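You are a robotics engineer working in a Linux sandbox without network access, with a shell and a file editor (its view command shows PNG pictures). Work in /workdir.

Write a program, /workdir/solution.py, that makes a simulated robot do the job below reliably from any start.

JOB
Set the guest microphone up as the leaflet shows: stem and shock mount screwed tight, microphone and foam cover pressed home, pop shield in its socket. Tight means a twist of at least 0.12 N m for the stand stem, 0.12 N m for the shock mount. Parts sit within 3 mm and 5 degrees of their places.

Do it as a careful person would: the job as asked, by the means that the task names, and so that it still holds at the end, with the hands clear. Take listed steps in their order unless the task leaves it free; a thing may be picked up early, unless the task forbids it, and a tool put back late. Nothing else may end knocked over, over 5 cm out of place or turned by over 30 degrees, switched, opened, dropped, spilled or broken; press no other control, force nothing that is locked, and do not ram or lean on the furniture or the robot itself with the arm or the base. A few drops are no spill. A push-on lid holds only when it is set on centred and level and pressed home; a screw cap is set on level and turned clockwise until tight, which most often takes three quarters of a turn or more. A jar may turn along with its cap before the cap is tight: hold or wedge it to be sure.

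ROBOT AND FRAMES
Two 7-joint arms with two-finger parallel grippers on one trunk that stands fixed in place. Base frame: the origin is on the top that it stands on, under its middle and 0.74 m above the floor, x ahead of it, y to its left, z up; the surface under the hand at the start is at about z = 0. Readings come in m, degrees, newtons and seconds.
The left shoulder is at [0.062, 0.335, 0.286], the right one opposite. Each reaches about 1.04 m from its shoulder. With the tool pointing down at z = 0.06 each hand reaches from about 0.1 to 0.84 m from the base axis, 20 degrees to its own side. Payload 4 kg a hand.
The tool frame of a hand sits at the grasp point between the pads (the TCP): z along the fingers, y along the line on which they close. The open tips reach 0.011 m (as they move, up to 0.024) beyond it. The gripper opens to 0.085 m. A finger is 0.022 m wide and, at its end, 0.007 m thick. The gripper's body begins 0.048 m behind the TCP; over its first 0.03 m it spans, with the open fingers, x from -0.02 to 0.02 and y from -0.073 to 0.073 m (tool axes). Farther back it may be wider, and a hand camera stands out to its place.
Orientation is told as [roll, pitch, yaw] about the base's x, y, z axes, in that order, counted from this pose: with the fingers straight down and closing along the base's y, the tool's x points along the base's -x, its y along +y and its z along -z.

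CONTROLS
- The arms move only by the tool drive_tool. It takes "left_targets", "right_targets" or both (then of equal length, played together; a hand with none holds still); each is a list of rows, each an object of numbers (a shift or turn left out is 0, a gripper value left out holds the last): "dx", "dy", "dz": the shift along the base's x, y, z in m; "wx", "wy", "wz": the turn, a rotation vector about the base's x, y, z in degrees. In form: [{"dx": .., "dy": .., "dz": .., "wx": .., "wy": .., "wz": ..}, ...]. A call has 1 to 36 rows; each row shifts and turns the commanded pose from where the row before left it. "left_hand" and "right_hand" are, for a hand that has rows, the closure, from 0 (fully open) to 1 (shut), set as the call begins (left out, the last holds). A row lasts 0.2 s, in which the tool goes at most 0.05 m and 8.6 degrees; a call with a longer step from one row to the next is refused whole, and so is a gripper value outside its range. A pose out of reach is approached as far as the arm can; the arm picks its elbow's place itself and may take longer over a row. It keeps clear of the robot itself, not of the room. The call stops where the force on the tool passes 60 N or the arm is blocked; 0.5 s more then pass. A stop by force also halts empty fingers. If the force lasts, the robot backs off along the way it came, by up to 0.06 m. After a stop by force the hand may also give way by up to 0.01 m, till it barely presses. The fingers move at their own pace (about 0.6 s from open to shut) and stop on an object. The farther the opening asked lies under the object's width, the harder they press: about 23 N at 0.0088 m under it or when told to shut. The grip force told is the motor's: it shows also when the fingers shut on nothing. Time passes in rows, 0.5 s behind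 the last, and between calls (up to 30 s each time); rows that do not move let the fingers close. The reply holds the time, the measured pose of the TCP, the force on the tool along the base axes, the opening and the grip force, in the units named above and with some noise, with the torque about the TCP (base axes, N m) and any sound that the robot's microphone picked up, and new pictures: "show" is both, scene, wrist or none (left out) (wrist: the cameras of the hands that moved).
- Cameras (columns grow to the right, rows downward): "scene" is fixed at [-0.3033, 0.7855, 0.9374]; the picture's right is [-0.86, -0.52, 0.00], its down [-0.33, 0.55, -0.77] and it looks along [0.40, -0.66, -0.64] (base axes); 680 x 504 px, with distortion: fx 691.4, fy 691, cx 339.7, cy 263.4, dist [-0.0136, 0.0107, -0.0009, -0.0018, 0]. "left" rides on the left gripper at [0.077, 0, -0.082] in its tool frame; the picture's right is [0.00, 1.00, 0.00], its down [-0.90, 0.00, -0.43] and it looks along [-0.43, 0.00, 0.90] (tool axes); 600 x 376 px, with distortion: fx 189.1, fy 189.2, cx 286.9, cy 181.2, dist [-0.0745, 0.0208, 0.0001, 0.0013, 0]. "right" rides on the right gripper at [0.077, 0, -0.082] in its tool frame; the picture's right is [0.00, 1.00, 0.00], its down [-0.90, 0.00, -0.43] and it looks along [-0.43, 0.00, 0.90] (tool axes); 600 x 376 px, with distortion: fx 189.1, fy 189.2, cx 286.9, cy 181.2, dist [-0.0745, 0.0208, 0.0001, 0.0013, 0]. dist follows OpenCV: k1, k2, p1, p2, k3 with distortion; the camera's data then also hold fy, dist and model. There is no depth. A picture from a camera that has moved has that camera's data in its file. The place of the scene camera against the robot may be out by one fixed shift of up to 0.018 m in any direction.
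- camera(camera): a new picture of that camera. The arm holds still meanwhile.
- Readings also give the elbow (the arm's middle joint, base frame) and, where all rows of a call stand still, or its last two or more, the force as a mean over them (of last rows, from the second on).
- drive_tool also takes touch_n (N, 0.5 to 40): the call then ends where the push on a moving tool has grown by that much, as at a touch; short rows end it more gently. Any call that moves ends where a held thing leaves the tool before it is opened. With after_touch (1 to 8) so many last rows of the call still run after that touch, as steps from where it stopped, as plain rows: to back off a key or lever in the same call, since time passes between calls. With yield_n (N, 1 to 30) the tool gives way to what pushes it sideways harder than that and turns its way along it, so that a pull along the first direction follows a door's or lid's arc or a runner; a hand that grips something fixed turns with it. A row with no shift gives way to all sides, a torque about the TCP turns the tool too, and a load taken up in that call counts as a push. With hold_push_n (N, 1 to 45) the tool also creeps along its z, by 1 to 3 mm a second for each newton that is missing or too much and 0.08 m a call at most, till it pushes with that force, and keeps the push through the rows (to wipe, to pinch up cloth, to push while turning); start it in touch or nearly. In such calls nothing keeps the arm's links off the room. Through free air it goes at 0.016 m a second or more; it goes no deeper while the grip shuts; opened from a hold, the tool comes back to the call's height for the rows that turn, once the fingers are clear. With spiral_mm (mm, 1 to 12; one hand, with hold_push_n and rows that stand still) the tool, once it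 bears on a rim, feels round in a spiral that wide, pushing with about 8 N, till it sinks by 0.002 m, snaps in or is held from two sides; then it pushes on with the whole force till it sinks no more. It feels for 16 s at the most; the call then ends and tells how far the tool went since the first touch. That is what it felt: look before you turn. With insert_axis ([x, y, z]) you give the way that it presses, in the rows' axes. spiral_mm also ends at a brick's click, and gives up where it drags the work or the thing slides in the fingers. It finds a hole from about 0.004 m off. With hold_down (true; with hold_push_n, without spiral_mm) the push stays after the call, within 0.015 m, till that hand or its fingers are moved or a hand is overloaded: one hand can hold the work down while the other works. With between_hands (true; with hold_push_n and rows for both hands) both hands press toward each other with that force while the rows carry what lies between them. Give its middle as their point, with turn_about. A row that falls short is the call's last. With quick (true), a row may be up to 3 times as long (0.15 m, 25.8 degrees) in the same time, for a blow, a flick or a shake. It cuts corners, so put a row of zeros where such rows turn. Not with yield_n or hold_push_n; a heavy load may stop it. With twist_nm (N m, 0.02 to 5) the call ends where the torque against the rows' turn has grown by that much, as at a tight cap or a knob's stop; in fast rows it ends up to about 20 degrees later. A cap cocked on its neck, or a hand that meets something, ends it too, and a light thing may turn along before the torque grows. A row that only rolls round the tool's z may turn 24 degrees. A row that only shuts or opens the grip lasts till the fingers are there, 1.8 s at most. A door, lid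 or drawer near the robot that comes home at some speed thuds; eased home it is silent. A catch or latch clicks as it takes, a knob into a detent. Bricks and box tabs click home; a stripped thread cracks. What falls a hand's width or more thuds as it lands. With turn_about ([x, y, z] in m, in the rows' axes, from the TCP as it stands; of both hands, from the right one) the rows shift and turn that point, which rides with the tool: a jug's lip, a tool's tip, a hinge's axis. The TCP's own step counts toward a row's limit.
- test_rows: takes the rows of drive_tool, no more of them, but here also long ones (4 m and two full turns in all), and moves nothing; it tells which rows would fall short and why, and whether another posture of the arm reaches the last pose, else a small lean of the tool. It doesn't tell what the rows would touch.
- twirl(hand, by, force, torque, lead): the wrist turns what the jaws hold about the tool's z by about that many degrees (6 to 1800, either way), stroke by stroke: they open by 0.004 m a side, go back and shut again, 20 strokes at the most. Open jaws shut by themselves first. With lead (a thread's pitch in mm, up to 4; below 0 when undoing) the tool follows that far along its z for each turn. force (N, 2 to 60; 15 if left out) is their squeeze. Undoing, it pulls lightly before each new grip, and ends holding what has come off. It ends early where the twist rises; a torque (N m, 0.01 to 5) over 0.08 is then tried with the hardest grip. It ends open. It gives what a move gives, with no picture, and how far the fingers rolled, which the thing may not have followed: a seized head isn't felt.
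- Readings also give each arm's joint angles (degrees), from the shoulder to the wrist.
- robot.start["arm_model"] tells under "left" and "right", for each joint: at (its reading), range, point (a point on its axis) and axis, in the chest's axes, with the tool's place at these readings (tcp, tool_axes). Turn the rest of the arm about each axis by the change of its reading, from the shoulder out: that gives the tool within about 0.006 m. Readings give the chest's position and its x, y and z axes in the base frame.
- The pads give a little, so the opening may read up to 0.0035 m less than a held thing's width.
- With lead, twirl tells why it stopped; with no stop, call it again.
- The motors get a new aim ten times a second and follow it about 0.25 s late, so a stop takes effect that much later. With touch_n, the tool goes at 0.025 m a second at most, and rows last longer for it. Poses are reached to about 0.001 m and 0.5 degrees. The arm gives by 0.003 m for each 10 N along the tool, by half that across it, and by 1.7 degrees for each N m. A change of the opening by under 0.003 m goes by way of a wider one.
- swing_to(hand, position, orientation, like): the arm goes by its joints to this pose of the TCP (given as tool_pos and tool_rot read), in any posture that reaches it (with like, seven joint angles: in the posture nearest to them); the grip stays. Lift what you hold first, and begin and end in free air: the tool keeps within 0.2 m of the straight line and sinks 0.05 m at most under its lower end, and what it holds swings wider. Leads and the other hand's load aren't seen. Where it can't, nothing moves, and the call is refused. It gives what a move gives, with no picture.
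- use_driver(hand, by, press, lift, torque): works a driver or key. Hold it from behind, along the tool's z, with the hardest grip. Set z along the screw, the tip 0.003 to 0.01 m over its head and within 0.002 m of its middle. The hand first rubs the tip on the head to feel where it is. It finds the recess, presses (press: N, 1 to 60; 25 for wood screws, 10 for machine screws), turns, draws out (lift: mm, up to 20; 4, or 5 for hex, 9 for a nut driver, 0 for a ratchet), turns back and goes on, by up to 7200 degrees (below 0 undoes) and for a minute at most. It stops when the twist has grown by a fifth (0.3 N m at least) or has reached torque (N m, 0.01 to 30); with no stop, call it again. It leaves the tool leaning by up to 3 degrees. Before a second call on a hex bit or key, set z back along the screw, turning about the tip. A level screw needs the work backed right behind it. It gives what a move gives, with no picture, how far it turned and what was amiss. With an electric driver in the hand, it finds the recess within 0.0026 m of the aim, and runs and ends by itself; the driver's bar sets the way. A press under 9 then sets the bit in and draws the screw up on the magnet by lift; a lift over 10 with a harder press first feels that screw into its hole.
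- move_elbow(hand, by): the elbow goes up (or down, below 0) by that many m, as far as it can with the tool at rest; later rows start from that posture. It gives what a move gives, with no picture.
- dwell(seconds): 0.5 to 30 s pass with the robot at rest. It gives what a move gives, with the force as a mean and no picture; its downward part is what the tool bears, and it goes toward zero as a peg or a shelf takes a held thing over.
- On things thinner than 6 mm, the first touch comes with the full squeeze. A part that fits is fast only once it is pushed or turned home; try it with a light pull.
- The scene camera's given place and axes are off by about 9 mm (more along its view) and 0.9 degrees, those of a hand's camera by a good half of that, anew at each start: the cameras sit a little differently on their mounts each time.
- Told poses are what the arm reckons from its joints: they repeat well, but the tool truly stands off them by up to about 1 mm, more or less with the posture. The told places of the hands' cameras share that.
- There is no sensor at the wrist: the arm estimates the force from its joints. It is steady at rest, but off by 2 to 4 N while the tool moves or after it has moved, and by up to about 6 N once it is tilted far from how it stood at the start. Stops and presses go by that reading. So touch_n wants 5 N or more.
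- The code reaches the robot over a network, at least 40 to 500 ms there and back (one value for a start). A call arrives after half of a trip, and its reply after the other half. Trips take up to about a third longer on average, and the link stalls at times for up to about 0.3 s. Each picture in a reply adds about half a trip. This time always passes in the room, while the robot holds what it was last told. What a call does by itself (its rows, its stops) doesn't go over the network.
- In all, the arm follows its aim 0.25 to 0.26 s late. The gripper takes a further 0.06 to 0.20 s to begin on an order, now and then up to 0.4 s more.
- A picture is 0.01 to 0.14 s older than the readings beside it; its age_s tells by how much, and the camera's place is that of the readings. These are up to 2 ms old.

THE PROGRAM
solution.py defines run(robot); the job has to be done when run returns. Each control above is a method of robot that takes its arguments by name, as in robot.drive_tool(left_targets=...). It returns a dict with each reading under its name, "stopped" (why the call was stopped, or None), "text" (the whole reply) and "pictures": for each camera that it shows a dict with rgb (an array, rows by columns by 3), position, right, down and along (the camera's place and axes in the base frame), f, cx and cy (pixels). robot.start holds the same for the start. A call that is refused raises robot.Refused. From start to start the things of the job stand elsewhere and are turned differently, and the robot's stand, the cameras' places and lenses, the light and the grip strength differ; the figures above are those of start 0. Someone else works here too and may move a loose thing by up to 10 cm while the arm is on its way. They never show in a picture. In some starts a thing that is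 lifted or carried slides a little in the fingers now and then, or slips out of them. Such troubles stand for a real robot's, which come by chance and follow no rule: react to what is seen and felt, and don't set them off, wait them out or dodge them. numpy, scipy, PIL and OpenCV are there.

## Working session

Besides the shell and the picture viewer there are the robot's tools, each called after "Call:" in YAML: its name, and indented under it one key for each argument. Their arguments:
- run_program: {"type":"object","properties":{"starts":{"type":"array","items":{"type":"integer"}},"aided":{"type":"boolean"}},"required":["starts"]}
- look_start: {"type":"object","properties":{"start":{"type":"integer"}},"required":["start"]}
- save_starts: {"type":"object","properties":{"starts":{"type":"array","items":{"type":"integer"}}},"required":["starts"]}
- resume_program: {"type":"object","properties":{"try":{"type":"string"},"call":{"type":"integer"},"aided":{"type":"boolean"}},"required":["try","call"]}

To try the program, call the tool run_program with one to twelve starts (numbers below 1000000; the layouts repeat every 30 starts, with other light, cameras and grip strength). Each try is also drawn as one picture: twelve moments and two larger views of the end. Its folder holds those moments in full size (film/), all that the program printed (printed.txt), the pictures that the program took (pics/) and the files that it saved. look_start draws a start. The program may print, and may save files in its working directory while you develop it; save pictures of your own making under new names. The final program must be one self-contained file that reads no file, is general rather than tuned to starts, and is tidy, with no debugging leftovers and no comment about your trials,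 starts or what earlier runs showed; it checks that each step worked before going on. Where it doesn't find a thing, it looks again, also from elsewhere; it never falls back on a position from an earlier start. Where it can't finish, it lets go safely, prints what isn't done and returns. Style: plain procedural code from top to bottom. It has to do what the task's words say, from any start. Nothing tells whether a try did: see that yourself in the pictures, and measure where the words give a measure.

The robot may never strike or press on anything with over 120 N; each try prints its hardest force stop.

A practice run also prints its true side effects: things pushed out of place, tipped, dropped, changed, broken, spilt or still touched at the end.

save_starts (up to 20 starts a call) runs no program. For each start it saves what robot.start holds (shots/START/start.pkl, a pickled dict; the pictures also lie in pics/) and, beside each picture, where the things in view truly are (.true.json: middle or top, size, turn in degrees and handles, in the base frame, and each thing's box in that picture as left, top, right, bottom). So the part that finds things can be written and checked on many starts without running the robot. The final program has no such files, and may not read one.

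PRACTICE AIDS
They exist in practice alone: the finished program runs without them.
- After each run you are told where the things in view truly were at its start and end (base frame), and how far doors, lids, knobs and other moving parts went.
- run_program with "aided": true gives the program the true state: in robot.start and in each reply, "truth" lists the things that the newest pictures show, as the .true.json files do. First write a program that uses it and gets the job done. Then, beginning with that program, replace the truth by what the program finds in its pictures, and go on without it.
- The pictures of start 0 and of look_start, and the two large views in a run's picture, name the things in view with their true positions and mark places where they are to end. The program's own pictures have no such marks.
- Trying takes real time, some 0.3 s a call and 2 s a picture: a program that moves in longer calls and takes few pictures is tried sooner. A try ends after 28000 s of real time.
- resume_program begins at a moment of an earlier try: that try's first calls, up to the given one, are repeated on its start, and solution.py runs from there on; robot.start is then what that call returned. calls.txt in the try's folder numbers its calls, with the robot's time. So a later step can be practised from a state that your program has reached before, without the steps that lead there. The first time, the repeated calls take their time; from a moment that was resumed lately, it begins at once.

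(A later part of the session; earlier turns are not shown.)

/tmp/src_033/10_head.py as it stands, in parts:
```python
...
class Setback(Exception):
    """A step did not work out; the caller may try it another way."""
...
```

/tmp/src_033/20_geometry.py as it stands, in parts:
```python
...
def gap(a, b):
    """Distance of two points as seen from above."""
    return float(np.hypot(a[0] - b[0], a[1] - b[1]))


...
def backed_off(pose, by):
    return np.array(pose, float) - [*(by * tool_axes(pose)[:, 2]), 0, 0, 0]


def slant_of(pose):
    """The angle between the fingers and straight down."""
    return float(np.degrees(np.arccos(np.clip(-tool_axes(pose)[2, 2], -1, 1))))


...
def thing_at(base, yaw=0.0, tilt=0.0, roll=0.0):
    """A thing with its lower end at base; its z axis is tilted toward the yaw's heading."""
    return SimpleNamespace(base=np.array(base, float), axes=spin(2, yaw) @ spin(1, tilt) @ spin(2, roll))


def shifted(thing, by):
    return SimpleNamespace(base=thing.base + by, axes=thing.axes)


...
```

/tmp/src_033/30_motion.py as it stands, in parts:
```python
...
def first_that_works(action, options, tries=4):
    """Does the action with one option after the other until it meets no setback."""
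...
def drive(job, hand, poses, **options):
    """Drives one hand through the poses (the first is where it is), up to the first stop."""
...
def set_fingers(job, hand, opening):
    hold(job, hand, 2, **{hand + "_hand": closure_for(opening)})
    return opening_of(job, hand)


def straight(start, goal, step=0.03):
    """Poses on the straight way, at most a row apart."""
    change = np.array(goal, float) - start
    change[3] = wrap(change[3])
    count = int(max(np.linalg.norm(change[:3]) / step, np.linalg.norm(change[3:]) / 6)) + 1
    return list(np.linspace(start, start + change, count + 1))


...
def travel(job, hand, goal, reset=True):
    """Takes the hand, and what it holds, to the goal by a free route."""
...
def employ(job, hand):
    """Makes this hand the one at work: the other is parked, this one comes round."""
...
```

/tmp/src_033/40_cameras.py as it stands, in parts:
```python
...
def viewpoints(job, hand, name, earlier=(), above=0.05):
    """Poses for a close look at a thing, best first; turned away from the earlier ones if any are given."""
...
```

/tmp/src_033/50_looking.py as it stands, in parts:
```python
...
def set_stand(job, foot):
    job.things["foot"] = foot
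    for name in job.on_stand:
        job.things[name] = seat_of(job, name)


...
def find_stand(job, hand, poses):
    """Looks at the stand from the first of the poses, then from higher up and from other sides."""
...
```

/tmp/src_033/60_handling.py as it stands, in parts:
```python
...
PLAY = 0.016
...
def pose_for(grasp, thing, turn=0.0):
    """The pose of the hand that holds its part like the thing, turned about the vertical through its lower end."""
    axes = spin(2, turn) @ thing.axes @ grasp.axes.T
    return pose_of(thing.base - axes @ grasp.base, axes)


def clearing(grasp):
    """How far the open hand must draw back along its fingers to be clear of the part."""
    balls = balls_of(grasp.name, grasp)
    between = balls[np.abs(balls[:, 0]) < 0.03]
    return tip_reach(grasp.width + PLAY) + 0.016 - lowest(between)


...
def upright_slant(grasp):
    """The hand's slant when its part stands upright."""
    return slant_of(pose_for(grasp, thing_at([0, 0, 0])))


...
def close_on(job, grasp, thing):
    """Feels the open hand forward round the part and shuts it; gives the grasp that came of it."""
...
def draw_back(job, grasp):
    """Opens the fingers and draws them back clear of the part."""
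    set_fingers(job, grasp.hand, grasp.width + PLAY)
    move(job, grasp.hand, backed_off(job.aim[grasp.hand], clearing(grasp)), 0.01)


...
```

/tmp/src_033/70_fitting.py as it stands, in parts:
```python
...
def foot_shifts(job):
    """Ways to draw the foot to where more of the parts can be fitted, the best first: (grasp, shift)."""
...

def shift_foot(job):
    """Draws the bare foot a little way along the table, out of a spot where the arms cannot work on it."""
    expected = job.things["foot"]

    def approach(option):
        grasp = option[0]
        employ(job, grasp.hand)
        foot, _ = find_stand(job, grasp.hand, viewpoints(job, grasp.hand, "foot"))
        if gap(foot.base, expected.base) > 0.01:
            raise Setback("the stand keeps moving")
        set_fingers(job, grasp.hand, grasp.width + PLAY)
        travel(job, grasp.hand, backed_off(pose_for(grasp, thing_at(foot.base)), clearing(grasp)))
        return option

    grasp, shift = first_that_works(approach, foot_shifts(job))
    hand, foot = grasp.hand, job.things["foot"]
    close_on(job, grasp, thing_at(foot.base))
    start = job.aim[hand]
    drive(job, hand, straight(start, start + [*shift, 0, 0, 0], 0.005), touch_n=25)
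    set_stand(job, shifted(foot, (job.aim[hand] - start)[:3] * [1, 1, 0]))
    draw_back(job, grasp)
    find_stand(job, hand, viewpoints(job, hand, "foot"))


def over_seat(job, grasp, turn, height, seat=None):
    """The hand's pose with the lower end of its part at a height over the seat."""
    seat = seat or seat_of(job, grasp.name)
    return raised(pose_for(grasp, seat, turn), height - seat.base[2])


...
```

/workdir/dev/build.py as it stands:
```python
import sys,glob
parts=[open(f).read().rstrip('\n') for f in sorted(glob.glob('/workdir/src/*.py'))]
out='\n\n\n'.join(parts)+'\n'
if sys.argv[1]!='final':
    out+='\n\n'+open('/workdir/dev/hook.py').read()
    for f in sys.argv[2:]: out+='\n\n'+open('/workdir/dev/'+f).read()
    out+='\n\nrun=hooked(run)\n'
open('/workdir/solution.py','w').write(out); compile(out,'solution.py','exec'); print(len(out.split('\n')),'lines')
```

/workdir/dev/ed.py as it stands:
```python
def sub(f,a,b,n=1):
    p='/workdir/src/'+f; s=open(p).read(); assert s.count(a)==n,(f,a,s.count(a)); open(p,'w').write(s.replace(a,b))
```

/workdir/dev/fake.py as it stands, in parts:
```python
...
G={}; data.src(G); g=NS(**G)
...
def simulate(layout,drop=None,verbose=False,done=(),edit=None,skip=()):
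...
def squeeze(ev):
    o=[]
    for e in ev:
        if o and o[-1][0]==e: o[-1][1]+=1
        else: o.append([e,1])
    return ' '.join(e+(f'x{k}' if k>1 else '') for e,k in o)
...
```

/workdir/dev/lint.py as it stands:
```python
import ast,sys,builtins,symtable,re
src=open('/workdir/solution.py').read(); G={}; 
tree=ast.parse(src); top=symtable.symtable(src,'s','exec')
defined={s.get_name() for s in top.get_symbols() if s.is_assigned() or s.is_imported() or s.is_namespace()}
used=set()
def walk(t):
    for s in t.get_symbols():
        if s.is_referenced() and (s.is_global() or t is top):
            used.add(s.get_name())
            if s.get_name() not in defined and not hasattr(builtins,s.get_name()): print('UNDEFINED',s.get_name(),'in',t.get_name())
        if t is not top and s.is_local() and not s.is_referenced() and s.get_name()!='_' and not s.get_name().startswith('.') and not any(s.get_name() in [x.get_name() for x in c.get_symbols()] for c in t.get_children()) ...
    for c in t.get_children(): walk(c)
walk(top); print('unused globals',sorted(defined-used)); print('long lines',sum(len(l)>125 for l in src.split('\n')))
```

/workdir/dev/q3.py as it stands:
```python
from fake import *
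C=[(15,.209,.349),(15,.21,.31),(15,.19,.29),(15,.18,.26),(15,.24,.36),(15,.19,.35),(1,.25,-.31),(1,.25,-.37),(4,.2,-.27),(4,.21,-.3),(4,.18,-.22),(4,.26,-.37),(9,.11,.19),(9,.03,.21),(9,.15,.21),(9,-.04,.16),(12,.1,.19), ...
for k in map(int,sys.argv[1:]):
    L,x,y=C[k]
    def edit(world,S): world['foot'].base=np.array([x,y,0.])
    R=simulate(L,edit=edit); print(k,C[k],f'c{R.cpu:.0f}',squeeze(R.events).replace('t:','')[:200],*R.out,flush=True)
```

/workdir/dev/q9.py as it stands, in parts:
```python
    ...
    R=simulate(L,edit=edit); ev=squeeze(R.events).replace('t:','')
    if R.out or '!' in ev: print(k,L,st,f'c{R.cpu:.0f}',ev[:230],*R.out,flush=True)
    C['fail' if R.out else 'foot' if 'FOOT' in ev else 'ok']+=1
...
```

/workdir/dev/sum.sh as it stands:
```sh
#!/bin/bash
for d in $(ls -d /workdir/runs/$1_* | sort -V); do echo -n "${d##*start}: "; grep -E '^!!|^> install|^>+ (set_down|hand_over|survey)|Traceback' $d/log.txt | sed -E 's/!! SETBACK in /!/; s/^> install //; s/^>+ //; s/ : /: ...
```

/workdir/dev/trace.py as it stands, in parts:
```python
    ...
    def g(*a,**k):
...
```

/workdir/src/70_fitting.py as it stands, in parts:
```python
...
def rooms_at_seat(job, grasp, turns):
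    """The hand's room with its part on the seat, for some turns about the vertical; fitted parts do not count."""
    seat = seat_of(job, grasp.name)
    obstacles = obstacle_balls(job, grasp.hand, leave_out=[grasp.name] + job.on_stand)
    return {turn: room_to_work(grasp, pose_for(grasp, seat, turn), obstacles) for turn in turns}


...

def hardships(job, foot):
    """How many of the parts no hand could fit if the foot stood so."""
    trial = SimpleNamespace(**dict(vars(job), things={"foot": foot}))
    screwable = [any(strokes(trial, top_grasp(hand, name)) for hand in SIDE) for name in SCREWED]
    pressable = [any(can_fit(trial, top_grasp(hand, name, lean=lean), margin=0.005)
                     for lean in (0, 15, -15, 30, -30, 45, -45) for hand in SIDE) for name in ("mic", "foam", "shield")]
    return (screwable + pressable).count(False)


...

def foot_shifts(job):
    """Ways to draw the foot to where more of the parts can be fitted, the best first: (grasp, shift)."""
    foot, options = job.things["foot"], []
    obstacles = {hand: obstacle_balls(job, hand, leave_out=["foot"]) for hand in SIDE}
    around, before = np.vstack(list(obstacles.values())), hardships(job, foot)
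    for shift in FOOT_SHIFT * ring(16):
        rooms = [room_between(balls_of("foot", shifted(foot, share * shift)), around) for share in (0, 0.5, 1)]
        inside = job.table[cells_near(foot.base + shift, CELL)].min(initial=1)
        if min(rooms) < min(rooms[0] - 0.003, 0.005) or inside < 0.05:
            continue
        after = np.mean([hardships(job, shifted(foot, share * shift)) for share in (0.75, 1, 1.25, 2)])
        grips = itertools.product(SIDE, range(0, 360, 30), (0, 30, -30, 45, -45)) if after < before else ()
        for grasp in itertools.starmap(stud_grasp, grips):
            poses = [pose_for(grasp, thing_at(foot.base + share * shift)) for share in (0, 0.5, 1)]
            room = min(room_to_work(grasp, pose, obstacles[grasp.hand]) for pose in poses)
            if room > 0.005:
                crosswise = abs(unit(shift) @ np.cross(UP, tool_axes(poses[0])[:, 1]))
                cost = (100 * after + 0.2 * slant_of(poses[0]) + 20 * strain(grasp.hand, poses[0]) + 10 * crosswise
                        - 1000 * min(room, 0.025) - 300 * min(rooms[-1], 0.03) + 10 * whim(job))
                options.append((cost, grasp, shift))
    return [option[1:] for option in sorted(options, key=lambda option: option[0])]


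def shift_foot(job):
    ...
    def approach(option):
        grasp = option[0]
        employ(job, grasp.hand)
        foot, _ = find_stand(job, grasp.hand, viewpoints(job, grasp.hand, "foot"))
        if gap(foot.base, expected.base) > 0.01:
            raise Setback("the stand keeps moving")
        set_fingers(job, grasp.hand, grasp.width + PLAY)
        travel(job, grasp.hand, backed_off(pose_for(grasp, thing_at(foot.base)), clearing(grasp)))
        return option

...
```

```bash
cd /workdir/dev && cat > q10.py <<'E'
from fake import *
L,x,y=15,.153,.286
def edit(world,S):
    world['foot'].base=np.array([x,y,0.])
    def after(job,world):
        t=time.process_time()
        print('hard',G['hardships'](job,job.things['foot']))
        for h in g.SIDE: print(h,len(list(G['viewpoints'](job,h,'foot'))),len(list(G['viewpoints'](job,h,'foot',(),0.14))))
        o=G['foot_shifts'](job); print(len(o),time.process_time()-t)
        for gr,sh in o[:12]: print(gr.hand,G['pose_for'](gr,g.thing_at(world['foot'].base)).round(3),sh.round(3))
        print([ (gr.hand,G['pose_for'](gr,g.thing_at(world['foot'].base)).round(3),sh.round(3)) for gr,sh in o if gr.hand=='left'][:4])
    S['after']=after
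R=simulate(L,edit=edit); print(f'c{R.cpu:.0f}',squeeze(R.events).replace('t:','')[:300],*R.out,flush=True)
E
python q10.py
```

```text
hard 2
left 49 49
right 0 0
95 7.048683480999999
right [ 1.54e-01  2.84e-01  5.40e-02  1.20e+02 -3.00e+01  0.00e+00] [0.037 0.015 0.   ]
right [ 1.54e-01  2.84e-01  5.40e-02  1.20e+02 -3.00e+01  0.00e+00] [0.04 0.   0.  ]
right [ 1.58e-01  2.78e-01  5.20e-02  1.20e+02 -4.50e+01  0.00e+00] [0.037 0.015 0.   ]
right [ 1.58e-01  2.78e-01  5.20e-02 -6.00e+01  4.50e+01  0.00e+00] [0.037 0.015 0.   ]
right [ 1.56e-01  2.86e-01  5.40e-02  1.80e+02 -3.00e+01  0.00e+00] [ 0.015 -0.037  0.   ]
right [ 1.56e-01  2.86e-01  5.40e-02  1.80e+02 -3.00e+01  0.00e+00] [ 0.028 -0.028  0.   ]
right [ 1.54e-01  2.84e-01  5.40e-02  1.20e+02 -3.00e+01  0.00e+00] [ 0.037 -0.015  0.   ]
right [ 1.58e-01  2.78e-01  5.20e-02  1.20e+02 -4.50e+01  0.00e+00] [0.04 0.   0.  ]
right [ 1.58e-01  2.78e-01  5.20e-02 -6.00e+01  4.50e+01  0.00e+00] [0.04 0.   0.  ]
right [ 1.55e-01  2.85e-01  5.40e-02  1.50e+02 -3.00e+01  0.00e+00] [0.037 0.015 0.   ]
right [ 1.56e-01  2.86e-01  5.40e-02  1.80e+02 -3.00e+01  0.00e+00] [ 0.037 -0.015  0.   ]
right [ 1.55e-01  2.85e-01  5.40e-02  1.50e+02 -3.00e+01  0.00e+00] [0.04 0.   0.  ]
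[('left', array([ 1.58e-01,  2.78e-01,  5.20e-02,  1.20e+02, -4.50e+01,  0.00e+00]), array([0.037, 0.015, 0.   ])), ('left', array([ 1.58e-01,  2.78e-01,  5.20e-02,  1.20e+02, -4.50e+01,  0.00e+00]), array([0.04, 0.  , 0.  ])), ('left', array([ 1.62e-01,  2.86e-01,  5.20e-02,  1.80e+02, -4.50e+01,  0.00e+00]), array([ 0.015, -0.037,  0.   ])), ('left', array([ 1.61e-01,  2.81e-01,  5.20e-02,  1.50e+02, -4.50e+01,  0.00e+00]), array([0.037, 0.015, 0.   ]))]
c33 stemL30/30 !install:the stem is out of reax14 Not done: stem, mount, mic, foam, shield (the stem is out of reach).
```

```bash
cd /workdir/dev && python - <<'E'
from ed import sub
sub('70_fitting.py','''        grasp = option[0]
        employ(job, grasp.hand)
        foot, _ = find_stand(job, grasp.hand, viewpoints(job, grasp.hand, "foot"))
        if gap(foot.base, expected.base) > 0.01:
            raise Setback("the stand keeps moving")
        set_fingers(job, grasp.hand, grasp.width + PLAY)
        travel(job, grasp.hand, backed_off(pose_for(grasp, thing_at(foot.base)), clearing(grasp)))
        return option

    grasp, shift = first_that_works(approach, foot_shifts(job))
    hand, foot = grasp.hand, job.things["foot"]
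    close_on''','''        grasp = option[0]
        employ(job, grasp.hand)
        set_fingers(job, grasp.hand, grasp.width + PLAY)
        travel(job, grasp.hand, backed_off(pose_for(grasp, thing_at(expected.base)), clearing(grasp) + 0.01))
        return option

    grasp, shift = first_that_works(approach, foot_shifts(job), tries=8)
    hand = grasp.hand
    foot, view = find_stand(job, hand, [job.aim[hand]])
    if gap(foot.base, expected.base) > 0.01 or slant_of(view.tool) + 5 < upright_slant(grasp):
        raise Setback("the stand keeps moving")
    close_on''')
sub('70_fitting.py','''    draw_back(job, grasp)
    find_stand(job, hand, viewpoints(job, hand, "foot"))
''','''    draw_back(job, grasp)
    find_stand(job, hand, [job.aim[hand]])
''')
E
grep -n "def fit_foot" -A32 ../src/46_finding.py
```

```text
281:def fit_foot(job, view, foot):
282-    """Fits the foot to a close view. Its heading is read off the slot, and kept where that doesn't show."""
283-    fit = refine(job, [view], "foot", foot)
284-    yaw, clearness = slot_heading(job, view, fit)
285-    if clearness > 0.5:
286-        fit = refine(job, [view], "foot", thing_at(fit.base, yaw), reaches=(2, 1.5))
287-    else:
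288-        fit.axes = foot.axes
289-    fit.slot_shows = clearness > 0.5
290-    return fit
291-
292-
293-def turned_to_shaft(view, shield, tilt):
294-    """The flat shield at a tilt, turned about its disc to where the thin shaft shows; and how clearly it does."""
295-    disc = shield.base + DISC_HEIGHT * shield.axes[:, 2]
296-    probes = np.array([[(0, y, -out) for y in (-0.007, 0.007, -0.002, 0, 0.002)]
297-                       for out in np.linspace(0.045, 0.12, 10)])
298-    turns = np.array([thing_at(disc, yaw, tilt).axes for yaw in range(360)])
299-    pixels = project(view, disc + np.einsum("tij,pqj->tpqi", turns, probes))
300-    colours = sample(view.smooth, pixels)
301-    steps = np.linalg.norm(colours[:, :, :2, None] - colours[:, :, None], axis=-1)
302-    ridge = np.maximum(steps[..., 2:].min(axis=2).max(axis=2) - steps[..., 0, 1] / 2, 0)
303-    clearness = (ridge / (ridge + 8) * sample(view.clear, pixels).min(axis=2)).mean(axis=1)
304-    axes = turns[clearness.argmax()]
305-    return SimpleNamespace(base=disc - DISC_HEIGHT * axes[:, 2], axes=axes), clearness.max()
306-
307-
308-def look_alikes(job, view, name, thing):
309-    """What a rough find may really be: a lying part may have its ends swapped, a flat shield point any way."""
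310-    if abs(thing.axes[2, 2]) > 0.1:
311-        return [thing]
312-    if name == "shield":
313-        fit = refine(job, [view], name, thing)
```

```bash
cd /workdir/dev && python - <<'E'
from ed import sub
s=open('../src/70_fitting.py').read()
a=s.index('def shift_foot(job):'); b=s.index('def over_seat(')
s=s[:a]+'''def shift_foot(job):
    """Draws the bare foot a little way along the table, out of a spot where the arms cannot work on it."""
    expected = job.things["foot"]

    def hover(grasp):
        return backed_off(pose_for(grasp, thing_at(job.things["foot"].base)), clearing(grasp))

    def approach(option):
        grasp = option[0]
        employ(job, grasp.hand)
        set_fingers(job, grasp.hand, grasp.width + PLAY)
        find_stand(job, grasp.hand, [backed_off(hover(grasp), 0.01)])
        travel(job, grasp.hand, hover(grasp))
        return option

    grasp, shift = first_that_works(approach, foot_shifts(job), tries=8)
    hand, foot = grasp.hand, job.things["foot"]
    if gap(foot.base, expected.base) > 0.01:
        raise Setback("the stand keeps moving")
    close_on(job, grasp, thing_at(foot.base))
    start = job.aim[hand]
    drive(job, hand, straight(start, start + [*shift, 0, 0, 0], 0.005), touch_n=25)
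    set_stand(job, shifted(foot, (job.aim[hand] - start)[:3] * [1, 1, 0]))
    draw_back(job, grasp)
    find_stand(job, hand, [job.aim[hand]])


'''+s[b:]
open('../src/70_fitting.py','w').write(s)
E
python q10.py | tail -1; sed -i 's/^C=\[/C=[(15,.153,.286),/' q3.py; T=300 ./par.sh q3.py $(seq 0 29) | sort -n | cut -c1-200
```

```text
c35 FOOTR30 [0.19, 0.3] FOOTR30 [0.23, 0.32] stemL15/15 mountL15/15 micL15/15 foamR15/15 shieldL0/0
0 (15, 0.153, 0.286) c21 FOOTR30 [0.19, 0.3] FOOTR30 [0.23, 0.32] stemL15/15 mountL15/15 micL15/15 foamR15/15 shieldL0/0
1 (15, 0.209, 0.349) c12 FOOTL30 [0.22, 0.31] stemL15/15 mountL15/15 micL15/15 foamR15/15 shieldL0/0
2 (15, 0.21, 0.31) c18 FOOTR30 [0.25, 0.29] stemL15/15 mountL15/15 micL15/15 foamR15/15 shieldL0/0
3 (15, 0.19, 0.29) c13 FOOTR30 [0.23, 0.31] stemL15/15 mountL15/15 micL15/15 foamR15/15 shieldL0/0
4 (15, 0.18, 0.26) c14 FOOTR30 [0.22, 0.28] stemL15/15 mountL15/15 micL15/15 foamR15/15 shieldL0/0
5 (15, 0.24, 0.36) c12 FOOTR0 [0.24, 0.32] stemL15/15 mountL15/15 micL15/15 foamR15/15 shieldL0/0
6 (15, 0.19, 0.35) c14 FOOTL45 [0.23, 0.33] stemL15/15 mountL15/15 micL15/15 foamR15/15 shieldL0/0
7 (1, 0.25, -0.31) c4 stemR15/15 mountL0/0 micL15/15 foamR0/0 shieldR45/45
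8 (1, 0.25, -0.37) c25 FOOTR30 [0.25, -0.33] stemR15/15 mountL0/0 micL15/15 foamR0/0 shieldR45/45
9 (4, 0.2, -0.27) c18 FOOTL30 [0.24, -0.29] stemL0/0 mountR15/15 micR0/0 foamL0/0 shieldR0/0
10 (4, 0.21, -0.3) c17 FOOTL0 [0.25, -0.3] stemL0/0 mountR15/15 micR0/0 foamL15/15 shieldR0/0
11 (4, 0.18, -0.22) c17 FOOTL0 [0.22, -0.2] stemL0/0 mountR15/15 micR0/0 foamL0/0 shieldR30/30
12 (4, 0.26, -0.37) c20 FOOTL30 [0.3, -0.37] stemR0/0 mountR0/0 micR0/0 foamR15/15 shieldR0/0
13 (9, 0.11, 0.19) c23 FOOTR30 [0.11, 0.15] stemL15/15 mountL30/30 s mountR0/0 micR0/0 foamR0/0 shieldL45/45
14 (9, 0.03, 0.21) c16 FOOTR30 [0.01, 0.17] stemL15/15 mountL30/30 s mountR0/0 micR0/0 foamR0/0 shieldL15/15
15 (9, 0.15, 0.21) c17 FOOTR30 [0.17, 0.17] stemL15/15 mountL30/30 s mountR0/0 micR0/0 foamR0/0 shieldL45/45
16 (9, -0.04, 0.16) c17 FOOTR30 [0.0, 0.16] stemL15/15 mountL30/30 s mountR0/0 micR0/0 foamR0/0 shieldR0/0
17 (12, 0.1, 0.19) c13 FOOTR30 [0.1, 0.15] stemR0/0 mountR15/15 micL0/0 foamL0/0 shieldL0/0
18 (13, 0.15, -0.21) c18 FOOTL30 [0.15, -0.17] stemL0/0 mountL0/0 micL15/15 foamR0/0 shieldR0/0
19 (13, 0.16, -0.24) c15 FOOTL30 [0.18, -0.2] stemL0/0 mountL0/0 micL15/15 foamR0/0 shieldR0/0
20 (13, 0.18, -0.26) c22 FOOTL30 [0.22, -0.28] stemL0/0 mountL0/0 micL15/15 foamR0/0 shieldR0/0
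21 (13, 0.11, -0.21) c16 FOOTL30 [0.11, -0.17] stemL0/0 mountL0/0 micL15/15 foamR0/0 shieldR0/0
22 (13, 0.21, -0.31) c15 FOOTL0 [0.23, -0.27] stemL0/0 mountL0/0 micL15/15 foamR0/0 shieldR0/0
23 (16, 0.17, -0.25) c15 FOOTR45 [0.21, -0.25] stemR15/15 mountL0/0 micR0/0 foamL15/15 shieldR0/0
24 (16, 0.2, -0.3) c12 FOOTL30 [0.22, -0.26] stemR15/15 mountL0/0 micR0/0 foamL15/15 shieldR0/0
25 (17, 0.13, -0.2) c13 FOOTL30 [0.13, -0.16] stemR15/15 mountL0/0 micL0/0 foamL15/15 shieldR0/0
26 (17, 0.07, -0.19) c15 FOOTL30 [0.07, -0.15] stemR15/15 mountL0/0 micL0/0 foamL15/15 shieldR0/0
27 (24, 0.14, -0.2) c17 FOOTL30 [0.14, -0.16] stemL0/0 mountR15/15 micR0/0 foamL0/0 shieldR0/0
28 (24, 0.15, -0.25) c12 FOOTL30 [0.18, -0.22] stemL15/15 mountR15/15 micR0/0 foamR15/15 shieldR0/0
29 (24, 0.19, -0.28) c10 FOOTL30 [0.21, -0.24] stemL0/0 mountR15/15 micR0/0 foamR15/15 shieldR0/0
```

```bash
cd /workdir && python dev/lint.py | grep -v 'unused local'; python dev/build.py dev trace.py
```

```text
unused globals ['tlog']
long lines 13
2516 lines
```

Call:
run_program:
  starts: [75]
  aided: true

```text
start 75: the program ran to its end; ended at 902 s after 324 calls; force stops 0; side effects: none; picture: runs/034_start75/film.png
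truly, at the start (base frame, m): stand foot middle [0.239, 0.261, 0.019], turned -138.0 degrees; pop shield middle [0.118, -0.136, 0.128], turned -117.0 degrees; stand stem middle [0.534, 0.335, 0.036], turned 176.0 degrees; shock mount middle [0.395, 0.553, 0.024], turned 136.0 degrees; guest microphone middle [0.121, -0.083, 0.07], turned -32.0 degrees; foam cover middle [0.068, 0.193, 0.027], turned -66.0 degrees; microphone leaflet middle [0.506, 0.018, 0.133], turned -143.0 degrees; peg board middle [0.387, 0.433, 0.011], turned -110.0 degrees; parts block middle [0.141, -0.091, 0.019], turned -117.0 degrees
truly, at the end (base frame, m): stand foot middle [0.292, 0.234, 0.019], turned -144.0 degrees; pop shield middle [0.244, 0.199, 0.127], turned -144.0 degrees; stand stem middle [0.294, 0.236, 0.062], turned 133.0 degrees; shock mount middle [0.294, 0.236, 0.11], turned 163.0 degrees; guest microphone middle [0.294, 0.236, 0.164], turned -96.0 degrees; foam cover middle [0.294, 0.236, 0.209], turned -61.0 degrees
```

```bash
cd /workdir; W=700 dev/sum.sh 034; sed -n '/^> install stem/,/^>> fetch stem/p' runs/034_start75/log.txt | cut -c1-250 | grep -v swing | head -70; grep -n "stand_in\|recognise foot" runs/034_start75/log.txt | cut -c1-140 | head -30
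```

```text
75: survey; stem; mount; mic; foam; shield
> install stem
>> fetch stem
46:  = stand_in True mid[0.2414,0.2661,0.019] z-0.0000 y-137.5 t0.0 q0.89 TRUE [0.239,0.261,0.019] y-138.0 t0 z0.0 cpu0.1
51:  = recognise foot mid[0.2948,0.229,0.019] z0.0000 y-136.4 t0.0 q0.89 TRUE [0.293,0.231,0.019] y-137.0 t0 z0.0 cpu2.2
52:  = stand_in True mid[0.2947,0.229,0.019] z0.0000 y-138.1 t0.0 q0.89 TRUE [0.293,0.231,0.019] y-137.0 t0 z0.0 cpu2.3
59:  = recognise foot mid[0.2921,0.2297,0.019] z0.0000 y-136.7 t0.0 q0.85 TRUE [0.293,0.231,0.019] y-137.0 t0 z0.0 cpu3.4
60:  = stand_in True mid[0.292,0.2297,0.019] z0.0000 y-137.6 t0.0 q0.74 TRUE [0.293,0.231,0.019] y-137.0 t0 z0.0 cpu3.6
65:  = stand_in True mid[0.2948,0.2306,0.019] z0.0000 y-136.7 t0.0 q0.86 TRUE [0.293,0.231,0.019] y-137.0 t0 z0.0 cpu0.1
81:  = stand_in True mid[0.2931,0.233,0.019] z0.0000 y-136.7 t0.0 q0.96 TRUE [0.293,0.231,0.019] y-137.0 t0 z0.0 cpu0.2
87:  = stand_in True mid[0.2934,0.231,0.019] z0.0000 y-136.7 t0.0 q0.92 TRUE [0.293,0.231,0.019] y-137.0 t0 z0.0 cpu0.1
92:  = stand_in True mid[0.2928,0.2312,0.019] z0.0000 y-136.6 t0.0 q0.91 TRUE [0.293,0.231,0.019] y-137.0 t0 z0.0 cpu0.1
99:  = stand_in True mid[0.2924,0.2312,0.019] z0.0000 y-136.4 t0.0 q0.89 TRUE [0.293,0.231,0.019] y-137.0 t0 z0.0 cpu0.1
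128:  = stand_in True mid[0.2922,0.2313,0.019] z0.0000 y-136.5 t0.0 q0.92 TRUE [0.293,0.231,0.019] y-137.0 t0 z0.0 cpu0.1
132:  = stand_in True mid[0.2924,0.2312,0.019] z0.0000 y-136.5 t0.0 q0.87 TRUE [0.293,0.231,0.019] y-137.0 t0 z0.0 cpu0.1
162:  = stand_in True mid[0.2922,0.2312,0.019] z0.0000 y-136.8 t0.0 q0.93 TRUE [0.292,0.231,0.019] y-137.0 t0 z0.0 cpu0.1
214:  = stand_in True mid[0.2916,0.2311,0.019] z0.0000 y-136.7 t0.0 q0.93 TRUE [0.292,0.231,0.019] y-137.0 t0 z0.0 cpu0.1
218:  = stand_in True mid[0.2918,0.2308,0.019] z0.0000 y-136.9 t0.0 q0.91 TRUE [0.292,0.231,0.019] y-137.0 t0 z0.0 cpu0.1
237:  = stand_in True mid[0.2912,0.231,0.019] z0.0000 y-137.0 t0.0 q0.96 TRUE [0.292,0.231,0.019] y-137.0 t0 z0.0 cpu0.0
290:  = stand_in True mid[0.2918,0.2345,0.019] z0.0000 y-143.8 t0.0 q0.97 TRUE [0.292,0.234,0.019] y-144.0 t0 z0.0 cpu0.1
294:  = stand_in True mid[0.2916,0.2345,0.019] z0.0000 y-143.8 t0.0 q0.92 TRUE [0.292,0.234,0.019] y-144.0 t0 z0.0 cpu0.1
309:  = stand_in True mid[0.292,0.2347,0.019] z0.0000 y-143.7 t0.0 q0.93 TRUE [0.292,0.234,0.019] y-144.0 t0 z0.0 cpu0.0
339:  = stand_in True mid[0.294,0.2344,0.019] z0.0000 y-143.9 t0.0 q0.86 TRUE [0.292,0.234,0.019] y-144.0 t0 z0.0 cpu0.1
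343:  = stand_in True mid[0.2938,0.2341,0.019] z0.0000 y-143.9 t0.0 q0.86 TRUE [0.292,0.234,0.019] y-144.0 t0 z0.0 cpu0.1
359:  = stand_in True mid[0.2936,0.2342,0.019] z0.0000 y-144.0 t0.0 q0.76 TRUE [0.292,0.234,0.019] y-144.0 t0 z0.0 cpu0.0
389:  = stand_in True mid[0.2918,0.2347,0.019] z0.0000 y-143.6 t0.0 q0.94 TRUE [0.292,0.234,0.019] y-144.0 t0 z0.0 cpu0.1
393:  = stand_in True mid[0.2922,0.2345,0.019] z0.0000 y-143.6 t0.0 q0.88 TRUE [0.292,0.234,0.019] y-144.0 t0 z0.0 cpu0.0
409:  = stand_in True mid[0.2923,0.2348,0.019] z0.0000 y-143.6 t0.0 q0.91 TRUE [0.292,0.234,0.019] y-144.0 t0 z0.0 cpu0.0
```

```bash
cd /workdir && cat > dev/stop.py <<'E'
_inst=install
def install(job,name):
    if name!='stem': return
    _inst(job,name)
E
python dev/build.py dev trace.py stop.py && sed -n 70,78p runs/033_start75/calls.txt | cut -c1-150
```

```text
2522 lines
70 231.6 s test_rows
71 237.0 s drive_tool
72 238.8 s move_elbow
73 239.5 s drive_tool
74 250.1 s test_rows
75 253.3 s drive_tool
76 254.8 s drive_tool
77 255.7 s swing_to
78 263.0 s swing_to
```

Call:
resume_program:
  try: "033_start75"
  call: 82
  aided: true

```text
start 75: the program ran to its end; ended at 814 s after 229 calls; force stops 0; side effects: none; picture: runs/035_start75/film.png
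truly, at the start (base frame, m): stand foot middle [0.239, 0.261, 0.019], turned -138.0 degrees; pop shield middle [0.118, -0.136, 0.128], turned -117.0 degrees; stand stem middle [0.534, 0.335, 0.036], turned 176.0 degrees; shock mount middle [0.395, 0.553, 0.024], turned 136.0 degrees; guest microphone middle [0.121, -0.083, 0.07], turned -32.0 degrees; foam cover middle [0.068, 0.193, 0.027], turned -66.0 degrees; microphone leaflet middle [0.506, 0.018, 0.133], turned -143.0 degrees; peg board middle [0.387, 0.433, 0.011], turned -110.0 degrees; parts block middle [0.141, -0.091, 0.019], turned -117.0 degrees
truly, at the end (base frame, m): stand foot middle [0.21, 0.297, 0.019], turned -139.0 degrees; pop shield middle [0.118, -0.136, 0.128], turned -117.0 degrees; stand stem middle [0.063, 0.029, 0.012], turned 55.0 degrees; shock mount middle [0.395, 0.553, 0.024], turned 136.0 degrees; guest microphone middle [0.121, -0.083, 0.07], turned -32.0 degrees; foam cover middle [0.068, 0.193, 0.027], turned -66.0 degrees
Not done: stem, mount, mic, foam, shield (the stem is out of reach).
```

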